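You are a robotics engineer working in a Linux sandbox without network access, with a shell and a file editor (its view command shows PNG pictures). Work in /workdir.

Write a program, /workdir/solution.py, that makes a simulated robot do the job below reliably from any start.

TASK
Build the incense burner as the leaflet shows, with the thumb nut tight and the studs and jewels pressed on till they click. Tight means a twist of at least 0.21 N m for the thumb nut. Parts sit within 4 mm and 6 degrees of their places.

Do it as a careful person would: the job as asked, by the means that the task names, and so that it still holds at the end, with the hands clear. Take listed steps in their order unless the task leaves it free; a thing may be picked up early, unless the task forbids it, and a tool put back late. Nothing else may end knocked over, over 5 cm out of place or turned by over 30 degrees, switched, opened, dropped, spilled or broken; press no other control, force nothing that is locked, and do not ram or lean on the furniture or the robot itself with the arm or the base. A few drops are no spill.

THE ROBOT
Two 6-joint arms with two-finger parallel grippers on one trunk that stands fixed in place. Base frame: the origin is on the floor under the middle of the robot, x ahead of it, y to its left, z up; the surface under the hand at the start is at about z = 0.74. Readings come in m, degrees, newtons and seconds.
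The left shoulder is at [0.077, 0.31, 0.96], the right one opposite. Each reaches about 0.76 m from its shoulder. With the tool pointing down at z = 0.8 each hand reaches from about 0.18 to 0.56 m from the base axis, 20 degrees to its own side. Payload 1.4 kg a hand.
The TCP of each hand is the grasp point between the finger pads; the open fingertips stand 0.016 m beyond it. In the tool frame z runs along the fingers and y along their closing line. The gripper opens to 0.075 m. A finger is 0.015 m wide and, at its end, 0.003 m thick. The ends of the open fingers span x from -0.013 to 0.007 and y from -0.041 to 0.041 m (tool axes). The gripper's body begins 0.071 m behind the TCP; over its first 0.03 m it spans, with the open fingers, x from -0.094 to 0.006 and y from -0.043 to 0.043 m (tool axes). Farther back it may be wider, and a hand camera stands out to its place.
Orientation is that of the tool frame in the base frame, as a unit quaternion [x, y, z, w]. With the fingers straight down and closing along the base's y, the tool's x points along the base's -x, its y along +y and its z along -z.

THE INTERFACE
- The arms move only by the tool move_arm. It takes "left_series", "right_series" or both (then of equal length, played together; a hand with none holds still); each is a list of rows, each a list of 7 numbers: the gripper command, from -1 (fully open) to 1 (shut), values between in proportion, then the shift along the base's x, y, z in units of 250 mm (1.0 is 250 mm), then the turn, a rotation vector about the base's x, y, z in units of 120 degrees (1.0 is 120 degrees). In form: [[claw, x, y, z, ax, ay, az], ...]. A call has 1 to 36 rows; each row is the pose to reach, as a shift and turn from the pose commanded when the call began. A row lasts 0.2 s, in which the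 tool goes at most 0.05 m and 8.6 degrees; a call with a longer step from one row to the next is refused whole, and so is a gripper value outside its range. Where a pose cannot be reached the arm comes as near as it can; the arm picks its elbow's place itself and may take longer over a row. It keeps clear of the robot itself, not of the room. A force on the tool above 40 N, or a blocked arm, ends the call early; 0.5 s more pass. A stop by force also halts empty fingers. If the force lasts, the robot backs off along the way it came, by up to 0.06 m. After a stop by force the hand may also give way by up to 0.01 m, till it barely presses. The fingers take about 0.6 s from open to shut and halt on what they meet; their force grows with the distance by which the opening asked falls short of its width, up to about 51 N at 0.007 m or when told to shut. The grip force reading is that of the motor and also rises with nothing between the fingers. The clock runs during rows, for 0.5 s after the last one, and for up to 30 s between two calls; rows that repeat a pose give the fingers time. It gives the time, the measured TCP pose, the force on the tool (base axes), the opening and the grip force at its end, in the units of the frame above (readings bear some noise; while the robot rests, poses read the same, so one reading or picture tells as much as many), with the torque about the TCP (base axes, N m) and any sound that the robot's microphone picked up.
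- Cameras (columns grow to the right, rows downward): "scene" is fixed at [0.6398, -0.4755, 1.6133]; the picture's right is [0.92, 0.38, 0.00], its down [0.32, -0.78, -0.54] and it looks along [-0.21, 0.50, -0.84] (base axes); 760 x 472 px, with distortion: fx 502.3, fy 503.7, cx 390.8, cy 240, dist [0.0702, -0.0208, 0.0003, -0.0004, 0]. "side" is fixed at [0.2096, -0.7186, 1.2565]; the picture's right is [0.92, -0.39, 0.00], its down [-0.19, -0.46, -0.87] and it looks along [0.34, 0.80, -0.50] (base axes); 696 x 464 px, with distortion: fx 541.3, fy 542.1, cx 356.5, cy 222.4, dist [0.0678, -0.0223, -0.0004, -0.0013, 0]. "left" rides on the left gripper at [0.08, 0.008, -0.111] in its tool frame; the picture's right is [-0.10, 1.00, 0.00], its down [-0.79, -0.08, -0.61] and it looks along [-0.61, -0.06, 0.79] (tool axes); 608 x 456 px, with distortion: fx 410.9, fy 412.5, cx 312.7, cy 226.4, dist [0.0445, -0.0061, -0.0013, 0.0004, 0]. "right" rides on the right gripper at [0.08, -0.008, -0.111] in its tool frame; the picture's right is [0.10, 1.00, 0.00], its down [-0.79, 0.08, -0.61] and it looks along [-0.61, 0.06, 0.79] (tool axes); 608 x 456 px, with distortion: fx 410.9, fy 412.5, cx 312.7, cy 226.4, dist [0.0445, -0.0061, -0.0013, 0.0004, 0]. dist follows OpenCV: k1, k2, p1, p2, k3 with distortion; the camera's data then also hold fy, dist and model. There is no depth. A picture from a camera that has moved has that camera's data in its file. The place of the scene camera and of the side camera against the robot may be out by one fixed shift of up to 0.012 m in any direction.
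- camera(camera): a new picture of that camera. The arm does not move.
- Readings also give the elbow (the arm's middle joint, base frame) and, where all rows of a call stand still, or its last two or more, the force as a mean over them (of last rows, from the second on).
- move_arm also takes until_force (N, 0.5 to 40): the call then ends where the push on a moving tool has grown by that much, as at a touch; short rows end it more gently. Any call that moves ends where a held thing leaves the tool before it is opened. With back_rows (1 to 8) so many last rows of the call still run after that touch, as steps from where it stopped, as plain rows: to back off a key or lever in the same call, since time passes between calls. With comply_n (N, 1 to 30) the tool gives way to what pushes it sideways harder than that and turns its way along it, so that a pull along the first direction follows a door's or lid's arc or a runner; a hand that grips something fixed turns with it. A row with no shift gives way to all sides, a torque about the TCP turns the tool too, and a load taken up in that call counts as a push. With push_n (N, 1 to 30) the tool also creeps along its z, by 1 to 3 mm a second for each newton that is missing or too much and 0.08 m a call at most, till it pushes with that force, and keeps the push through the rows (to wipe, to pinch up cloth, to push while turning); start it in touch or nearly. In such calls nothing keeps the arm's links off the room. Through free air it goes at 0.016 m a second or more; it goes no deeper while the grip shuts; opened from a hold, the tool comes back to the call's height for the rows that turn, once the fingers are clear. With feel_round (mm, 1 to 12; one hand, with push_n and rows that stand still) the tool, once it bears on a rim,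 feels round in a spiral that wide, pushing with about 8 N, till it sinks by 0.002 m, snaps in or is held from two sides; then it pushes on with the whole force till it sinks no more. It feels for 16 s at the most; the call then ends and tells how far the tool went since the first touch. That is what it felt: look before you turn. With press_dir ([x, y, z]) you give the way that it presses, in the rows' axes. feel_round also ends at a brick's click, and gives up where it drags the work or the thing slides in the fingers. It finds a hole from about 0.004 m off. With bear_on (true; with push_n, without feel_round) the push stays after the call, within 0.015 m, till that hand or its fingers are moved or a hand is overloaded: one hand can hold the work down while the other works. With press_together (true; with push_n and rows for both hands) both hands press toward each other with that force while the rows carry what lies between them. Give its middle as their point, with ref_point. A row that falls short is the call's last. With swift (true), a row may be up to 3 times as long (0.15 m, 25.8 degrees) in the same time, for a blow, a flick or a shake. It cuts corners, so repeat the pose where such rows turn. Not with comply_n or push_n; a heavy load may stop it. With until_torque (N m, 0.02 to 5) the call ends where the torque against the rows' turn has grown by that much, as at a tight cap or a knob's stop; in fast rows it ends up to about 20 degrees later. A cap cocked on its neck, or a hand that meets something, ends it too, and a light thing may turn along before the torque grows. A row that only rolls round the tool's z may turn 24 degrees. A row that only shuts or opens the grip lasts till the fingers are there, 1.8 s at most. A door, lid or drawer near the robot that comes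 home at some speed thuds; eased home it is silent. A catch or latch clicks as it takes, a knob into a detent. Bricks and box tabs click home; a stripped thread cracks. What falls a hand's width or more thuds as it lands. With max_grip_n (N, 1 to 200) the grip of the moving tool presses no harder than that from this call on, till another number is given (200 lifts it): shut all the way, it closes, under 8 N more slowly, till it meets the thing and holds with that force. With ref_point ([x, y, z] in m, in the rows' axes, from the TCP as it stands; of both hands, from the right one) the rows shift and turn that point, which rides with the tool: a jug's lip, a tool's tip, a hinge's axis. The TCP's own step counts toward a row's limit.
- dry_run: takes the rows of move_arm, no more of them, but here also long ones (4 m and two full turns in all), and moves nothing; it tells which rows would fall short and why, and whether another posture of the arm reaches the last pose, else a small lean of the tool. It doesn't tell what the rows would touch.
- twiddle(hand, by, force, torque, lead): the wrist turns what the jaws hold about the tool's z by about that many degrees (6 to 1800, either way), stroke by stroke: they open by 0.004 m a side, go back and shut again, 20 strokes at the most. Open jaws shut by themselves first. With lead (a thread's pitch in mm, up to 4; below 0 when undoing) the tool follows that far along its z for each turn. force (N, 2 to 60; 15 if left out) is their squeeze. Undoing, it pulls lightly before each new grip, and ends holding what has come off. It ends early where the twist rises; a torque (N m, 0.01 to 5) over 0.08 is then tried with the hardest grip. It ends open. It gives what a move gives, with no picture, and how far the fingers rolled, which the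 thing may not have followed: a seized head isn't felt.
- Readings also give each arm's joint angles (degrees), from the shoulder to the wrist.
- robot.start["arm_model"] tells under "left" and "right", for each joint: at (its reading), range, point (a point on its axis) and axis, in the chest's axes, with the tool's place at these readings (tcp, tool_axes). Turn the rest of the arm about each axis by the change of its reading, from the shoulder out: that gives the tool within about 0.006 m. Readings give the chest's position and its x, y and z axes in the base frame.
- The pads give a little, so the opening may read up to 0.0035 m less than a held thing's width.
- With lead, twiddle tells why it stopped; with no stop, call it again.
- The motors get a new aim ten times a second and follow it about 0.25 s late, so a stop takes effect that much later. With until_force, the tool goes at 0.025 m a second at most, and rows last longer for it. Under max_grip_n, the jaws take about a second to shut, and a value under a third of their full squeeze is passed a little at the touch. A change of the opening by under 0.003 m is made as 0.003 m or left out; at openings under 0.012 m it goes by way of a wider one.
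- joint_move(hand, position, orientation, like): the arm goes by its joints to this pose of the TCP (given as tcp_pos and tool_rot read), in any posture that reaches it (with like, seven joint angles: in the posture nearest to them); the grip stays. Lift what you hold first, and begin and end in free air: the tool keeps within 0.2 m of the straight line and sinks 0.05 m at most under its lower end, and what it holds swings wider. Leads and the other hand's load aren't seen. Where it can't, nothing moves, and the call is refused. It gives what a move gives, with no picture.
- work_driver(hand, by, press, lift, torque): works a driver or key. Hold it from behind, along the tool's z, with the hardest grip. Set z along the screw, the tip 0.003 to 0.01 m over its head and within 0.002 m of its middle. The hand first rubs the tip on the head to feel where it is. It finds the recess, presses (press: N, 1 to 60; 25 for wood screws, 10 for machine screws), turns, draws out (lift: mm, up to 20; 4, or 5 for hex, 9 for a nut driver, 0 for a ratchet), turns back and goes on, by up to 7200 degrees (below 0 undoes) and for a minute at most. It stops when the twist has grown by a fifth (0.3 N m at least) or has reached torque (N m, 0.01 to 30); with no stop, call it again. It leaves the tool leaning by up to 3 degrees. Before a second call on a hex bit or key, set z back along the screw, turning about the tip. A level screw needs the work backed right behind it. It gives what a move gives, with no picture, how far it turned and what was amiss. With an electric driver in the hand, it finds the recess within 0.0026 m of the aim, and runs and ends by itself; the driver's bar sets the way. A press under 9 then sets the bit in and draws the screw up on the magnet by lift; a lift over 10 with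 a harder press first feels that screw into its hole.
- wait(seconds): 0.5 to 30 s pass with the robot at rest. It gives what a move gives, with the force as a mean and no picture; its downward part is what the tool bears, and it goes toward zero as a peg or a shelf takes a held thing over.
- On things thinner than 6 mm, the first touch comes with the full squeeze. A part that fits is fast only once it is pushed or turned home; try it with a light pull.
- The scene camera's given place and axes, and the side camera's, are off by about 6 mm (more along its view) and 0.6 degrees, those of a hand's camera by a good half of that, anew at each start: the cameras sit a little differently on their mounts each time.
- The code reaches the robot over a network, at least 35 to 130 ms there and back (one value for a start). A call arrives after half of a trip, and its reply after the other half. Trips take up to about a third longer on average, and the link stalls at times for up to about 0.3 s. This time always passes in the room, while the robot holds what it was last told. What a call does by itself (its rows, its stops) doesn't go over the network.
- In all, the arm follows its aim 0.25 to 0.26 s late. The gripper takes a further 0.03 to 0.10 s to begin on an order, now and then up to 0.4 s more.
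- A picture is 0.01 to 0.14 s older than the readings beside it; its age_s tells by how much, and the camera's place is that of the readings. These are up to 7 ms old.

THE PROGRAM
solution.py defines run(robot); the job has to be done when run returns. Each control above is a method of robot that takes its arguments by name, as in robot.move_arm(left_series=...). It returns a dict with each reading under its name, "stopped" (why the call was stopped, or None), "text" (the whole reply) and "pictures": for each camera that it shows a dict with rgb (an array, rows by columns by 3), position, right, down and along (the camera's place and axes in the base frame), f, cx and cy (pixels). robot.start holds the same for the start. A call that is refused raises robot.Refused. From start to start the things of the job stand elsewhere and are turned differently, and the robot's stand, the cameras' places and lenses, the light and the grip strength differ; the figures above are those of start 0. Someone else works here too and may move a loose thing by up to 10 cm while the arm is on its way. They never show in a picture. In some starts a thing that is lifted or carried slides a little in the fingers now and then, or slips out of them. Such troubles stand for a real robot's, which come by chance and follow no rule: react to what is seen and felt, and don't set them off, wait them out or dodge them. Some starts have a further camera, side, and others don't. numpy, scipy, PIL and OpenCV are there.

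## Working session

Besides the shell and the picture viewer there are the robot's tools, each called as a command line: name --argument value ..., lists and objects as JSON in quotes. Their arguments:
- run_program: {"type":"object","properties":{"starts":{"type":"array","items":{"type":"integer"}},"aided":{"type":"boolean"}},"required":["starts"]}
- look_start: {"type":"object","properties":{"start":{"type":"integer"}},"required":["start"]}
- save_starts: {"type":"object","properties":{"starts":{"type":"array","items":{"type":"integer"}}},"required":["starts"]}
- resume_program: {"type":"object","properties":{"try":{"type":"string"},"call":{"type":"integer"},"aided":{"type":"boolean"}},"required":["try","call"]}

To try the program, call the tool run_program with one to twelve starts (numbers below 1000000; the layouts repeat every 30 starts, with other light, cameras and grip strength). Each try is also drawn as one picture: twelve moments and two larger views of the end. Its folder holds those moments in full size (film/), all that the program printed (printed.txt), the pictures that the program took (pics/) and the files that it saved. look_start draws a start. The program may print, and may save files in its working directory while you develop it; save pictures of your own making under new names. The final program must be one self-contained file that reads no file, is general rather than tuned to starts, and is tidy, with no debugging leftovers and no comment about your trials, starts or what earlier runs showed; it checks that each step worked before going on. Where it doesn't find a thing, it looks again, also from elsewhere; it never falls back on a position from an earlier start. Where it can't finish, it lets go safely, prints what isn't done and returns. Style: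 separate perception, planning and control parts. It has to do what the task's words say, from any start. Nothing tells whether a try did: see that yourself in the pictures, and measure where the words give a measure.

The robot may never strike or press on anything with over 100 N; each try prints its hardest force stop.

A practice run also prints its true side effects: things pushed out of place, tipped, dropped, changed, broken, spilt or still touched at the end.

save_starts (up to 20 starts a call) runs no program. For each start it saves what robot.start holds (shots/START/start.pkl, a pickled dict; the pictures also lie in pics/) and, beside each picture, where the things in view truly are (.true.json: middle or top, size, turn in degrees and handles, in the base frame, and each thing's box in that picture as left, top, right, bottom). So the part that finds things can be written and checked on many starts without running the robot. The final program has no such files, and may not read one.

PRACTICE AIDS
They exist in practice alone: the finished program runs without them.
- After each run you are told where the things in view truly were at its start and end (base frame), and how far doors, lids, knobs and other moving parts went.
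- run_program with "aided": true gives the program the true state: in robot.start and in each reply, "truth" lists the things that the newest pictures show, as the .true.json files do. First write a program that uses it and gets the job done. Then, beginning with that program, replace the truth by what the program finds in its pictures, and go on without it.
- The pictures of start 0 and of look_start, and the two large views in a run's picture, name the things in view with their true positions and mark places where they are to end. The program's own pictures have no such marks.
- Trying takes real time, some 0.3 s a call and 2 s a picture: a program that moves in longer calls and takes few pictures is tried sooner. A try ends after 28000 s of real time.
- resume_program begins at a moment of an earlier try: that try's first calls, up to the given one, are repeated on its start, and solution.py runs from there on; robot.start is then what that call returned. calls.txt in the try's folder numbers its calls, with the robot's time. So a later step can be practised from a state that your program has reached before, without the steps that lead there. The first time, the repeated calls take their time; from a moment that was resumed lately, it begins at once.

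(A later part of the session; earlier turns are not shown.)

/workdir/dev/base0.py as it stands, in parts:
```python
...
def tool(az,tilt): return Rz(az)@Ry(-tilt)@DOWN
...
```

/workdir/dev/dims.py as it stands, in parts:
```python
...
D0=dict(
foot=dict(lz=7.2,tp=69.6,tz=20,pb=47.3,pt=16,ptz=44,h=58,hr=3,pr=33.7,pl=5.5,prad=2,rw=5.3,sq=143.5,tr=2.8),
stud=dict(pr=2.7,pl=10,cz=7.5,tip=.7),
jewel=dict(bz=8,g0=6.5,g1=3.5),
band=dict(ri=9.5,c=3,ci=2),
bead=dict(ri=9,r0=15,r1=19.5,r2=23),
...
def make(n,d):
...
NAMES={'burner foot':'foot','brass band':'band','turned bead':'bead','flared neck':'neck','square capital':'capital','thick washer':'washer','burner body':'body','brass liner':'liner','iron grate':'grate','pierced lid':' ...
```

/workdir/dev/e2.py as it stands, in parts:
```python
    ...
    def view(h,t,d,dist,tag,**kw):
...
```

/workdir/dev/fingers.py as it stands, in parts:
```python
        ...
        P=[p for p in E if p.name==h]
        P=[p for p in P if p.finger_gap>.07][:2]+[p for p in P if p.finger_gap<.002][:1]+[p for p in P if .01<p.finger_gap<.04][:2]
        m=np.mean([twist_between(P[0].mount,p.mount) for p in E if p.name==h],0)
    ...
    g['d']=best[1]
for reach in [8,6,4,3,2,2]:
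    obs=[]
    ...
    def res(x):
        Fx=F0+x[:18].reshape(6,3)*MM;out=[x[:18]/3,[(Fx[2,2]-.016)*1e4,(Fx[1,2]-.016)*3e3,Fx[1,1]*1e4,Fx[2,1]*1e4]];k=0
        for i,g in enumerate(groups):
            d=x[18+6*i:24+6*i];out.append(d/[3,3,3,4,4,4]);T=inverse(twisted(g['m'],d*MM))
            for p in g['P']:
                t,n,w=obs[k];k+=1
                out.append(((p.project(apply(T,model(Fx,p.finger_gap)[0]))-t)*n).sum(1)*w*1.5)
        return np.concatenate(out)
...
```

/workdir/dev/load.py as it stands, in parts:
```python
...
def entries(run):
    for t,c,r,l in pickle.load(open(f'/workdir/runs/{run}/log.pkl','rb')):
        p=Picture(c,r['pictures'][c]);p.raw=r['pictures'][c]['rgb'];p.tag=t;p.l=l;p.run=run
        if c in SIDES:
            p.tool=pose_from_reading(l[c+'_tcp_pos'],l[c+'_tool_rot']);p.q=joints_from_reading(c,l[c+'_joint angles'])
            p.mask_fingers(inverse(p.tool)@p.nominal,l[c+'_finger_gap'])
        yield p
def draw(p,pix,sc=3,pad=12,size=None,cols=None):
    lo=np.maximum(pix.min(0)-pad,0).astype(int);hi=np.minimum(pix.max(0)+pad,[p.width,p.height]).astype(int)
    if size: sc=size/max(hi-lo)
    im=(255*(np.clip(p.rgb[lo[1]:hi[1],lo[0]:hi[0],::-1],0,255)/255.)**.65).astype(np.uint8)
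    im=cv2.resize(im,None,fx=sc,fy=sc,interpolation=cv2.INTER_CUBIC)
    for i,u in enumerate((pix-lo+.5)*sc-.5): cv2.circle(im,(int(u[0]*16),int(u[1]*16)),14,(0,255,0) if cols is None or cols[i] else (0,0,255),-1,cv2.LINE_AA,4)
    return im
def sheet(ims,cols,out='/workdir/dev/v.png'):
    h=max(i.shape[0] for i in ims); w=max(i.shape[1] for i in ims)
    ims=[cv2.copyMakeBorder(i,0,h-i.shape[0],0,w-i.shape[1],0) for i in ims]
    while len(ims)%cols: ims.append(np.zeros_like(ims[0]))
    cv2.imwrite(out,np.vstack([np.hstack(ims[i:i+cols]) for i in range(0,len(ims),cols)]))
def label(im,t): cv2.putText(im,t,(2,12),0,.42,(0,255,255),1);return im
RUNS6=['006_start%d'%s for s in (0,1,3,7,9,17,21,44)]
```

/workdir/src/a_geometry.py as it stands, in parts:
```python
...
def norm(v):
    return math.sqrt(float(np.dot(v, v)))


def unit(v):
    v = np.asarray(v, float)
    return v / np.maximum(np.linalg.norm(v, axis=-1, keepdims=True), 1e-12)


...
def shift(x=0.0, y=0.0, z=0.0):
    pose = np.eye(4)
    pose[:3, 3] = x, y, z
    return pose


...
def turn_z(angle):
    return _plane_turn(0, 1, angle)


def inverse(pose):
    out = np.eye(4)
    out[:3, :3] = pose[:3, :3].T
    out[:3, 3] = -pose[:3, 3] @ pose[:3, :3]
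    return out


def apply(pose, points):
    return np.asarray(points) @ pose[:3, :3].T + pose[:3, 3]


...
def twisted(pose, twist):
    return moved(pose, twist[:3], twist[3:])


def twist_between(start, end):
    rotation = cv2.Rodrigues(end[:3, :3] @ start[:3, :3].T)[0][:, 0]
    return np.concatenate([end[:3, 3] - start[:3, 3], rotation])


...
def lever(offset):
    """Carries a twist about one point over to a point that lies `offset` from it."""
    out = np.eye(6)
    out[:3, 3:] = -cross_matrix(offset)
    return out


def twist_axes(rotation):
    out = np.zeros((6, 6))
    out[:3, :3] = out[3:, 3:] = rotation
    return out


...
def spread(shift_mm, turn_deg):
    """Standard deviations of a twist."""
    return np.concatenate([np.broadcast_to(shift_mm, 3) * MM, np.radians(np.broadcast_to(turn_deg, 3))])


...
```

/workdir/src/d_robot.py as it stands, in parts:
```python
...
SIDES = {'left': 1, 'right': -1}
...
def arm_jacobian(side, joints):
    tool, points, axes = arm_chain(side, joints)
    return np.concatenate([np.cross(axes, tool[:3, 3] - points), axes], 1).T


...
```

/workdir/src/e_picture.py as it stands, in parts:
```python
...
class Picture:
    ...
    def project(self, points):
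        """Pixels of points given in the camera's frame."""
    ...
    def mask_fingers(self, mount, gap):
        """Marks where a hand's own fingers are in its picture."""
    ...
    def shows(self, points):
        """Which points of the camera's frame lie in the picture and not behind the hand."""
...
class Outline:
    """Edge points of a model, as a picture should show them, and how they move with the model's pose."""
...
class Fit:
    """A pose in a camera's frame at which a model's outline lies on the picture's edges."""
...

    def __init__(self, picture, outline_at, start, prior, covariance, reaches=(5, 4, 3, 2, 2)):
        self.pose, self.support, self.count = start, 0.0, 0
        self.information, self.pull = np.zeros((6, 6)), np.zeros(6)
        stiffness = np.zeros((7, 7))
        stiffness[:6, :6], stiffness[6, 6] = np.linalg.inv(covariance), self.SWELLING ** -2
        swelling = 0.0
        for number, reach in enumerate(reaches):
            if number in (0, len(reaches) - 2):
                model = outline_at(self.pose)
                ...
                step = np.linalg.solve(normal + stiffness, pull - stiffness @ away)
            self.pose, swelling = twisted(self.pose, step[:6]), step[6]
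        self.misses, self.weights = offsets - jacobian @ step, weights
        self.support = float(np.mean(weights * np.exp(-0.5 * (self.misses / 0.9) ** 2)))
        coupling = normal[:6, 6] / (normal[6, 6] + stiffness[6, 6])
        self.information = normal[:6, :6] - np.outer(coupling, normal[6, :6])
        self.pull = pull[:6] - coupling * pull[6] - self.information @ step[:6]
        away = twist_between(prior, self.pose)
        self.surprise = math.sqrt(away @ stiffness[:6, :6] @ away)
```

```bash
cd /workdir && sed -i 's/FINGER_OUTLINE = .*/FINGER_OUTLINE = np.array([(-30, 1, -14), (-6, 0, 15), (5, 0, 16), (6.5, 2, 15.5), (6.5, 6, -13), (6.5, 19, -44)]) * MM/' src/d_robot.py && sed -i 's/+\[p for p in P if p.finger_gap<.002\]\[:1\]//; s/if .01<p.finger_gap<.04/if .01<p.finger_gap<.06/; s/,(Fx\[1,2\]-.016)\*3e3,Fx\[1,1\]\*1e4,Fx\[2,1\]\*1e4/,(Fx[1,2]-.016)*1e3,Fx[1,1]*3e3,Fx[2,1]*3e3/; s/(Fx\[2,2\]-.016)\*1e4/(Fx[2,2]-.016)*1e3/; s/in \[8,6,4,3,2,2\]/in [8,5,3,2,2]/' dev/fingers.py && python3 dev/fingers.py | cut -c1-95
```

```text
8 0.7928187030903597 0.4411684149126201
5 0.439280549567574 0.14201347115241594
3 0.3522181206672605 0.12175024729368056
2 0.3119545246571264 0.12353562748153941
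2 0.31052519015151153 0.12230625534607804
[[-31.11   0.82 -12.96]
 [ -5.63  -0.18  15.01]
 [  5.5    0.16  16.34]
 [  6.3    2.61  16.74]
 [  6.35   7.52 -11.26]
 [  6.53  20.72 -43.4 ]]
006_start0 left [  80.64    9.15 -111.14] [ 1.39  1.23 -1.36] [-0.07  0.03 -0.2 ] [0.0749, 0.07
006_start0 right [  80.51   -8.03 -110.84] [-0.87  0.83 -1.85] [-0.13  0.45  0.06] [0.0749, 0.0
006_start1 left [  80.5     9.27 -111.  ] [-2.11  0.85 -0.02] [ 0.24 -0.01  0.23] [0.0751, 0.07
006_start1 right [  80.4    -8.19 -110.77] [-3.14  1.21  0.77] [-0.07 -0.17  0.09] [0.0745, 0.0
006_start3 left [  80.61    9.29 -111.12] [-5.15  2.   -1.44] [ 0.25 -0.11  0.16] [0.075, 0.075
006_start3 right [  80.04   -8.14 -110.32] [ 1.36  0.2  -8.47] [0.09 0.17 0.21] [0.075, 0.075, 
006_start7 left [  80.72    9.18 -111.08] [-0.21  2.99  6.36] [-0.13  0.14 -0.34] [0.075, 0.075
006_start7 right [  80.45   -8.33 -110.78] [ 3.05 -0.68  1.44] [-0.04 -0.14 -0.01] [0.075, 0.07
006_start9 left [  80.56    9.22 -111.09] [ 4.07 -0.85 -2.33] [-0.09  0.09 -0.11] [0.0749, 0.07
006_start9 right [  80.47   -7.93 -110.8 ] [ 1.57 -0.8  -1.1 ] [ 0.13 -0.3   0.01] [0.0749, 0.0
006_start17 left [  80.69    9.21 -111.2 ] [-1.34 -2.99 -1.3 ] [ 0.24 -0.27 -0.06] [0.0748, 0.0
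006_start17 right [  80.54   -8.11 -110.77] [-0.65 -3.2  -3.15] [-0.24  0.02 -0.15] [0.0747, 0.
006_start21 left [  80.66    9.31 -111.09] [-3.   -1.09  0.35] [-0.13 -0.11 -0.16] [0.0745, 0.0
006_start21 right [  80.51   -8.23 -110.82] [-1.31  1.65  0.37] [-0.14  0.06 -0.04] [0.0748, 0.
006_start44 left [  80.72    9.33 -111.13] [-3.72 -0.1   3.86] [-0.05 -0.05  0.12] [0.0749, 0.0
006_start44 right [  80.42   -8.08 -110.77] [-2.49  0.25  8.14] [0.29 0.04 0.06] [0.0749, 0.074
```

```bash
cd /workdir && python3 - <<'E'
import re
s=open('src/d_robot.py').read()
s=re.sub(r'FINGER_OUTLINE = .*','''FINGER_OUTLINE = np.array([(-31.1, 0.8, -13.0), (-5.6, -0.2, 15.0), (5.5, 0.15, 16.3), (6.3, 2.6, 16.7),
                           (6.35, 7.5, -11.3), (6.5, 20.7, -43.4)]) * MM''',s)
open('src/d_robot.py','w').write(s)
E
cat >> src/e_picture.py <<'E'
def edge_maps(picture, low, high, tolerance):
    """For eight edge directions, how well a patch of the picture shows such an edge near each pixel."""
    patch = picture.rgb[low[1]:high[1], low[0]:high[0]]
    hue = unit(patch + 2).astype(np.float32)
    slopes = [cv2.Sobel(patch, cv2.CV_32F, *order, scale=0.25) for order in ((1, 0), (0, 1))]
    lighter = [np.einsum('ijk,ijk->ij', s, hue) for s in slopes]
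    scale = (cv2.blur(patch, (9, 9)).mean(2) + 30) ** 2
    xx, xy, yy = ((12 * np.einsum('ijk,ijk->ij', slopes[i], slopes[j]) - 11 * lighter[i] * lighter[j]) / scale
                  for i, j in ((0, 0), (0, 1), (1, 1)))
    power = np.sqrt((xx - yy) ** 2 + 4 * xy ** 2) + 1e-9
    clear = power / (power + 0.15 ** 2)
    window = np.ones((2 * int(tolerance / 2) + 1,) * 2, np.uint8)
    maps = np.zeros((8, patch.shape[0] + 2, patch.shape[1] + 2), np.float32)
    for k in range(8):
        agreement = ((xx - yy) * math.cos(k * math.pi / 4) + 2 * xy * math.sin(k * math.pi / 4)) / power
        near = cv2.dilate(clear * np.maximum(agreement, 0) ** 3, window)
        maps[k, 1:-1, 1:-1] = cv2.GaussianBlur(near, (0, 0), 0.5 * tolerance)
    return maps


def search_outline(picture, model, pose, covariance, wanted=3, sigmas=3.0):
    """Poses, within the prior's spread, at which the model's outline lies best on edges."""
    picked = np.linspace(0, len(model[0]) - 1, min(len(model[0]), 90)).astype(int)
    points, tangents, outward = (column[picked] for column in model)
    outline = Outline(picture, pose, points, tangents, outward)
    root = np.linalg.cholesky(covariance)
    flow = np.stack([picture.project(apply(twisted(pose, 0.01 * twist), points)) - outline.pixels
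                     for twist in root.T], -1) / 0.01
    _, singular, basis = np.linalg.svd(flow.mean(0))
    sliding, bending = basis[:2], basis[2:]
    _, amplitude, mix = np.linalg.svd((flow @ bending.T).reshape(-1, 4) / math.sqrt(len(points)), False)
    bending = mix @ bending

    def lattice(sizes, cell):
        axes = [np.arange(-int(sigmas * s / cell), int(sigmas * s / cell) + 1) * cell / max(s, 1e-9) for s in sizes]
        nodes = np.stack(np.meshgrid(*axes), -1).reshape(-1, len(sizes))
        return nodes[np.linalg.norm(nodes, axis=1) <= sigmas]

    tolerance = 1.5
    while True:
        slides, bends = lattice(singular, tolerance) @ sliding, lattice(amplitude, 1.3 * tolerance) @ bending
        if len(slides) * len(bends) < 15000:
            break
        tolerance *= 1.25
    shifts, shapes = slides @ flow.mean(0).T, outline.pixels + np.einsum('njk,bk->bnj', flow, bends)
    limit = np.array([picture.width, picture.height])
    low = np.clip(shapes.min((0, 1)) + shifts.min(0) - 4, 0, limit - 4).astype(int)
    high = np.clip(shapes.max((0, 1)) + shifts.max(0) + 5, low + 4, limit).astype(int)
    maps = edge_maps(picture, low, high, tolerance)
    bins = np.round(np.arctan2(outline.normals[:, 1], outline.normals[:, 0]) * 8 / math.pi).astype(int) % 8
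    scores = np.empty((len(bends), len(slides)))
    for i, pixels in enumerate(shapes):
        cells = np.clip(pixels + shifts[:, None] - low + 1.5, 0, high - low + 1).astype(int)
        scores[i] = maps[bins, cells[..., 1], cells[..., 0]].mean(1)
    scores -= 0.004 * ((bends ** 2).sum(1)[:, None] + (slides ** 2).sum(1))
    found, top = [], scores.max()
    while len(found) < wanted and scores.max() > max(0.75 * top, 0.05):
        i, j = np.unravel_index(scores.argmax(), scores.shape)
        found.append(twisted(pose, root @ (bends[i] + slides[j])))
        scores[:, np.linalg.norm(shifts - shifts[j], axis=1) < 2.2 * tolerance] = -1
    return found


def fit_outline(picture, outline_at, pose, covariance):
    """The best fit of a model near a prior pose, or None if too little of it is in view."""
    model = outline_at(pose)
    if len(model[0]) < 12:
        return None
    fits = [Fit(picture, outline_at, start, pose, covariance)
            for start in search_outline(picture, model, pose, covariance)]
    return max((f for f in fits if f.support > 0), key=lambda f: f.support - 0.004 * f.surprise ** 2, default=None)


E
cat >> dev/load.py <<'E'
exec(open('/workdir/dev/dims.py').read())
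def viewer(p,shape):
    def at(T):
        m=shape.outline(inverse(T)[:3,3]);k=p.shows(apply(T,m[0]));return [c[k] for c in m]
    return at
def true_pose(t):
    n=NAMES[t['name']];c=t['centre']
    return shift(c[0],c[1],c[2]-t['size'][2]/2 if abs(c[2]-t['size'][2]/2-.74)>.002 else .74)@turn_z(t['yaw'])
def cam_prior(p,cam,T,sd=spread(4,2.5),own=spread(1,1)):
    L=lever(T[:3,3]-p.tool[:3,3]);C=L@np.diag(sd**2)@L.T+np.diag(own**2);A=twist_axes(cam[:3,:3].T);return A@C@A.T
E
cat > dev/footviews.py <<'E'
exec(open('dev/load.py').read())
M=pickle.load(open('dev/mounts.pkl','rb'))
foot=make('foot',D0['foot']);ims=[];out=[]
t0=time.time()
for run in RUNS6:
    T=true_pose([t for t in pickle.load(open(f'runs/{run}/truth.pkl','rb')) if t['name']=='burner foot'][0])
    for i,p in enumerate(entries(run)):
        if p.name not in SIDES: continue
        p.mask_fingers(M[run,p.name],p.finger_gap);cam=p.tool@p.mount
        if p.shows(apply(inverse(cam)@T,foot.cloud)).mean()<.5: continue
        f=fit_outline(p,viewer(p,foot),inverse(cam)@T,cam_prior(p,cam,T))
        if not f: continue
        out.append(dict(run=run,i=i,h=p.name,q=p.q,tool=p.tool,T=T,pose=f.pose,info=f.information,sup=f.support,mount=p.mount))
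        ims.append((f.support,label(draw(p,f.outline.pixels,size=400,cols=f.weights*(abs(f.misses)<1)>.5),'%s %d %.2f %d'%(run,i,f.support,f.count))))
print((time.time()-t0)/len(out),len(out),np.percentile([o['sup'] for o in out],[0,5,25,50,100]))
pickle.dump(out,open('dev/footviews.pkl','wb'))
ims.sort(key=lambda a:a[0]);sheet([i for s,i in ims[:4]+ims[20::25][:4]],4)
E
python3 dev/footviews.py
```

```text
0.07410632945873119 135 [0.37 0.52 0.62 0.67 0.8 ]
```

View /workdir/dev/v.png

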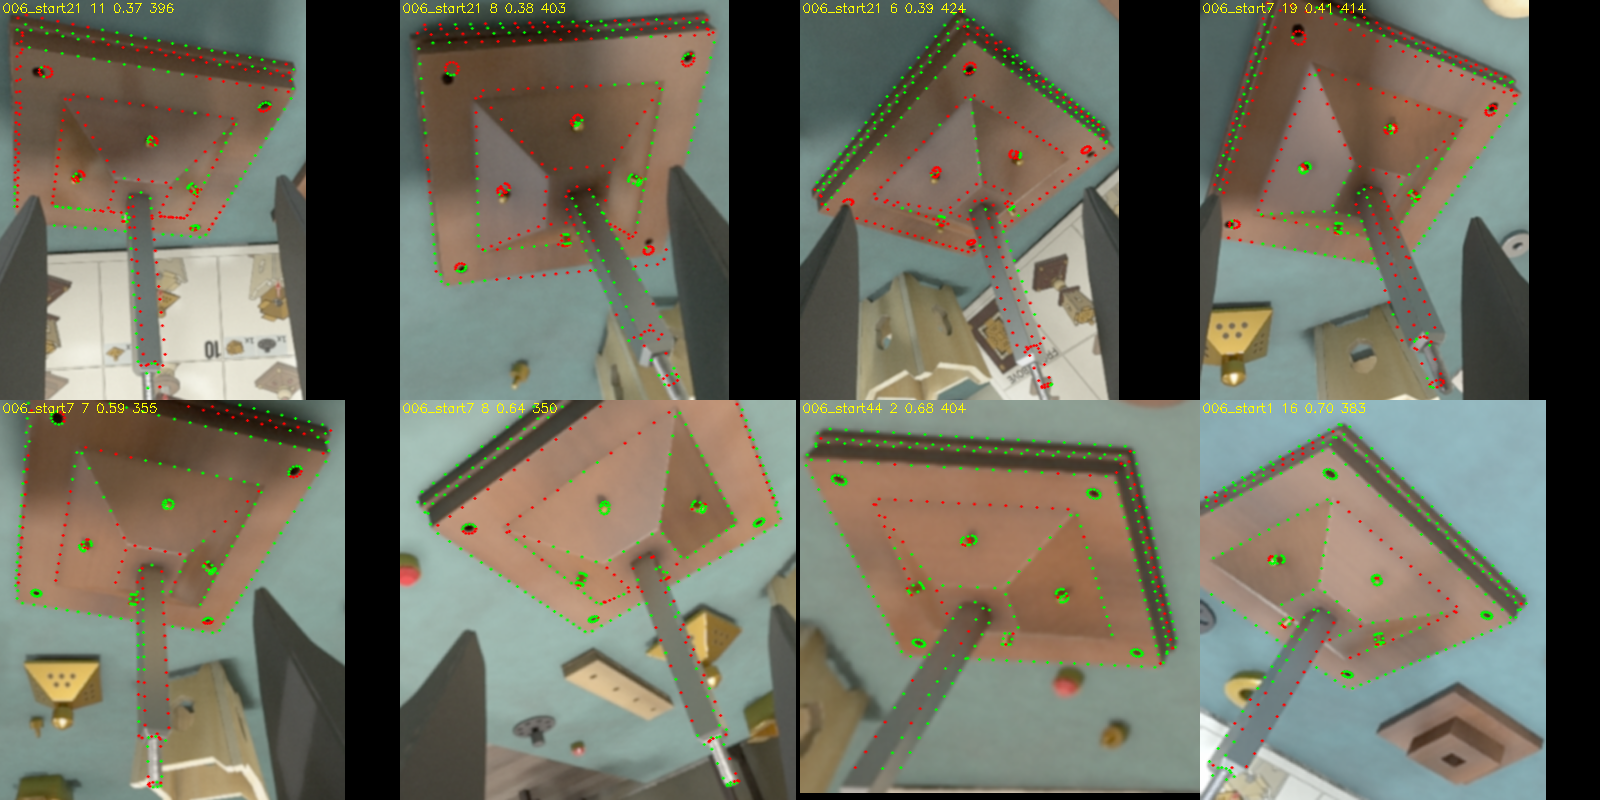

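```bash
cd /workdir && python3 - <<'E'
s=open('src/e_picture.py').read()
i=s.index('def fit_outline')
s=s[:i]+'''def fit_outline(picture, outline_at, pose, covariance, rounds=3):
    """The best fit of a model near a prior pose, or None if too little of it is in view."""
    best, centre, region = None, pose, covariance
    for _ in range(rounds):
        model = outline_at(centre)
        starts = search_outline(picture, model, centre, region) if len(model[0]) >= 12 else []
        fits = [Fit(picture, outline_at, start, pose, covariance) for start in starts]
        fit = max((f for f in fits if f.support > 0), key=lambda f: f.merit, default=None)
        if fit is None or (best is not None and fit.merit < best.merit + 0.015):
            break
        best, centre = fit, fit.pose
        slopes = fit.outline.jacobian[:, :6]
        region = np.linalg.inv(np.linalg.inv(covariance) + slopes.T @ slopes / len(slopes) / 1.2 ** 2)
    return best


'''
s=s.replace('''        self.surprise = math.sqrt(away @ stiffness[:6, :6] @ away)
''','''        self.surprise = math.sqrt(away @ stiffness[:6, :6] @ away)
        self.merit = self.support - 0.003 * self.surprise ** 2
''')
s=s.replace('''        scores[:, np.linalg.norm(shifts - shifts[j], axis=1) < 2.2 * tolerance] = -1''','''        alike = np.sqrt(((shapes - shapes[i]) ** 2).sum(2).mean(1)) < 2.2 * tolerance
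        scores[np.ix_(alike, np.linalg.norm(shifts - shifts[j], axis=1) < 2.2 * tolerance)] = -1''')
s=s.replace('reaches=(5, 4, 3, 2, 2)','reaches=(7, 5, 3, 2, 2)')
open('src/e_picture.py','w').write(s)
E
python3 dev/footviews.py
cat > dev/errfield.py <<'E'
exec(open('dev/load.py').read())
np.set_printoptions(precision=1)
O=pickle.load(open('dev/footviews.pkl','rb'))
for o in O:
    if o['run'] not in ('006_start21','006_start7'): continue
    true=o['T']@inverse(o['pose'])@inverse(o['mount']);e=twist_between(o['tool'],true)
    print(o['run'][9:],o['h'][0],'%.2f'%o['sup'],o['q'].round().astype(int),'pos',e[:3]/MM,'rot',np.degrees(e[3:]),'dq',np.degrees(np.linalg.solve(arm_jacobian(o['h'],o['q']),e)))
E
python3 dev/errfield.py
```

```text
0.10802427927652995 135 [0.52 0.57 0.63 0.67 0.8 ]
7 l 0.61 [  5 -15 117  78   0   0] pos [-2.1  0.5  4.4] rot [-1.4 -1.8 -2. ] dq [ 1.  -2.   0.2  0.2 -1.5  3. ]
7 l 0.72 [-35  31  68  82   0   0] pos [-0.5 -4.8  2.5] rot [-1.1  0.1 -1.9] dq [-0.4  0.1 -0.8  0.1 -0.9  1.5]
7 l 0.66 [-55  -2 106  76   0   0] pos [-3.  -4.9 -0.7] rot [-1.3 -0.1 -1.8] dq [-1.  -0.5  0.5 -1.  -0.7  0.8]
7 l 0.59 [-17  39  73  60 -27  18] pos [0.3 1.2 2.5] rot [-1.4 -1.9 -1.7] dq [ 0.4 -1.5  2.  -1.7 -1.1  2.2]
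7 l 0.59 [-24  38  70  61 -14  44] pos [ 0.7 -0.6  1.6] rot [-1.4 -0.9 -1.9] dq [ 0.3 -1.1  1.6 -1.4 -1.3  2.1]
7 l 0.64 [-14  39  74  59 -30  98] pos [ 0.2 -1.5  2.8] rot [-2.  -1.7 -2. ] dq [ 0.5 -1.3  2.1 -1.6 -1.8  2.6]
7 l 0.61 [-31  40  65  65  -4  22] pos [ 0.6 -0.8  1. ] rot [-1.1 -0.4 -2.2] dq [ 0.2 -0.9  1.2 -1.1 -1.2  2.2]
7 l 0.64 [-33  25  98  34  -1 -20] pos [-1.9  0.8  1.8] rot [-0.5 -1.  -2.2] dq [ 0.1 -1.3  1.7 -1.5 -0.8  2.1]
7 l 0.54 [ -46   46   58   67   20 -101] pos [-3.8 -0.5 -0.7] rot [-0.3  0.6 -1.9] dq [ 0.  -0.9  1.6 -1.2 -1.   1.9]
7 l 0.69 [-49  44  66  64  26  -2] pos [-1.9 -1.5 -2.3] rot [-0.5  0.7 -1.7] dq [-0.1 -0.7  1.5 -1.4 -1.   1.6]
7 r 0.76 [ -4 -15 118  78   0   0] pos [0.8 4.8 9. ] rot [ 0.7  2.7 -5.1] dq [-0.1  2.8 -3.6  3.6  0.5  5. ]
7 r 0.70 [ 54  -2 106  76   0   0] pos [ 0.5 -5.9  3.6] rot [-3.8  2.5 -5.6] dq [-1.7  3.2 -3.1  4.5 -0.1  3.9]
7 r 0.62 [42 32 83 47 -9 -1] pos [ -1.3 -10.3  -5.8] rot [-0.7  3.7 -4.5] dq [-1.6  2.1 -2.6  4.3  1.   3.4]
7 r 0.66 [ 49  53  48  71 -22  68] pos [  5.6 -13.5  -7.8] rot [-1.   2.2 -4.8] dq [-1.8  2.3 -2.8  3.9  0.6  3.3]
7 r 0.65 [ 45  45  62  60 -14 110] pos [  5.8 -13.6  -9.7] rot [-0.9  3.3 -4.5] dq [-1.7  2.3 -2.6  4.1  1.   3.2]
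7 r 0.69 [ 32  21 105  25   8  51] pos [ 1.1 -8.4 -6.5] rot [-0.4  4.9 -4.1] dq [-1.5  1.8 -2.   4.   0.7  3.4]
7 r 0.61 [ 38  31  86  41  -1 -20] pos [ -1.1 -11.7  -6.7] rot [-0.6  4.5 -4.5] dq [-1.8  2.3 -3.   4.7  1.   3.4]
7 r 0.74 [ 27  24  99  32  16 -93] pos [ -3.  -12.4 -11.7] rot [ 0.3  5.9 -3.8] dq [-1.8  2.4 -2.8  4.7  1.8  3.1]
7 r 0.63 [ 37  46  53  70   0 -10] pos [  0.5 -10.2  -4.4] rot [-1.3  4.1 -5. ] dq [-1.7  4.2 -6.5  6.4  0.8  3.6]
21 l 0.68 [-56  -1 105  76   0  -1] pos [8.5 9.8 2.6] rot [ 4.5  1.6 -3.4] dq [ 1.4  3.5 -3.2  4.3  1.2  4.8]
21 l 0.64 [-46  29  91  32   8   7] pos [  6.2  12.5 -10.1] rot [ 5.3  1.3 -3.5] dq [ 1.   2.9 -3.1  4.2  0.4  5.3]
21 l 0.59 [-31  41  72  49 -18  60] pos [ 5.6  9.1 -8.3] rot [ 2.9  1.4 -3.5] dq [ 0.9  3.8 -5.4  5.8  0.2  5. ]
21 l 0.64 [-43  43  64  56   3  50] pos [ 7.7 10.5 -7.2] rot [ 4.4  2.2 -3.6] dq [ 1.1  4.2 -6.   6.2  0.3  5.1]
21 l 0.73 [-46  41  70  51   9  44] pos [ 8.3 11.7 -9. ] rot [ 4.8  2.1 -3.6] dq [ 1.3  3.5 -4.2  4.8  0.2  5.2]
21 l 0.64 [-45  57  34  75   6  -8] pos [  0.6  13.4 -10.8] rot [ 4.5  2.6 -3.8] dq [ 0.6  5.4 -7.9  7.1  0.3  4.6]
21 l 0.57 [-52  50  54  61  17 -60] pos [  6.7  17.4 -11.1] rot [ 5.5  2.1 -3.3] dq [ 1.4  3.9 -5.1  5.3  0.6  5.2]
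21 l 0.62 [-42  41  67  54   0  19] pos [ 7.  11.1 -8.4] rot [ 4.4  2.1 -3.8] dq [ 1.   4.4 -6.   6.1  0.3  5.2]
21 r 0.57 [ -5 -15 118  77   0   0] pos [-2.9 -1.   4.3] rot [-0.2 -1.6 -0.1] dq [-0.3 -2.1  0.3  0.2 -0.1 -0.2]
21 r 0.57 [ 0 30 68 82  0  0] pos [-1.7 -1.1  1.7] rot [-0.2 -1.8 -0.3] dq [-0.1 -2.3  2.9 -2.3 -0.2  0.2]
21 r 0.59 [35 30 68 81  0 -1] pos [-0.3  4.4  2.1] rot [ 0.5 -1.1 -0.3] dq [ 0.6 -0.7  0.3 -0.9 -0.3  0.9]
21 r 0.58 [ 55  -1 106  76   0   0] pos [-2.9  6.1  0.1] rot [ 1.1 -1.5 -0.3] dq [ 1.5 -0.9  0.5 -1.4 -0.5  1.9]
21 r 0.52 [ 28  15 109  34   0   3] pos [-0.7  2.4  3.5] rot [ 0.3 -1.2 -0. ] dq [ 0.5 -1.1  0.8 -0.9 -0.4  0.4]
21 r 0.59 [ 38  44  66  65 -15  74] pos [-0.4  2.8  1.4] rot [ 0.6 -1.4 -0.2] dq [ 0.5 -1.3  2.  -2.  -0.5  0.7]
21 r 0.58 [ 46  43  69  65 -29  95] pos [-2.3  4.9  0.8] rot [ 0.6 -1.2 -0.1] dq [ 0.8 -0.7  1.2 -1.3 -0.5  1. ]
```

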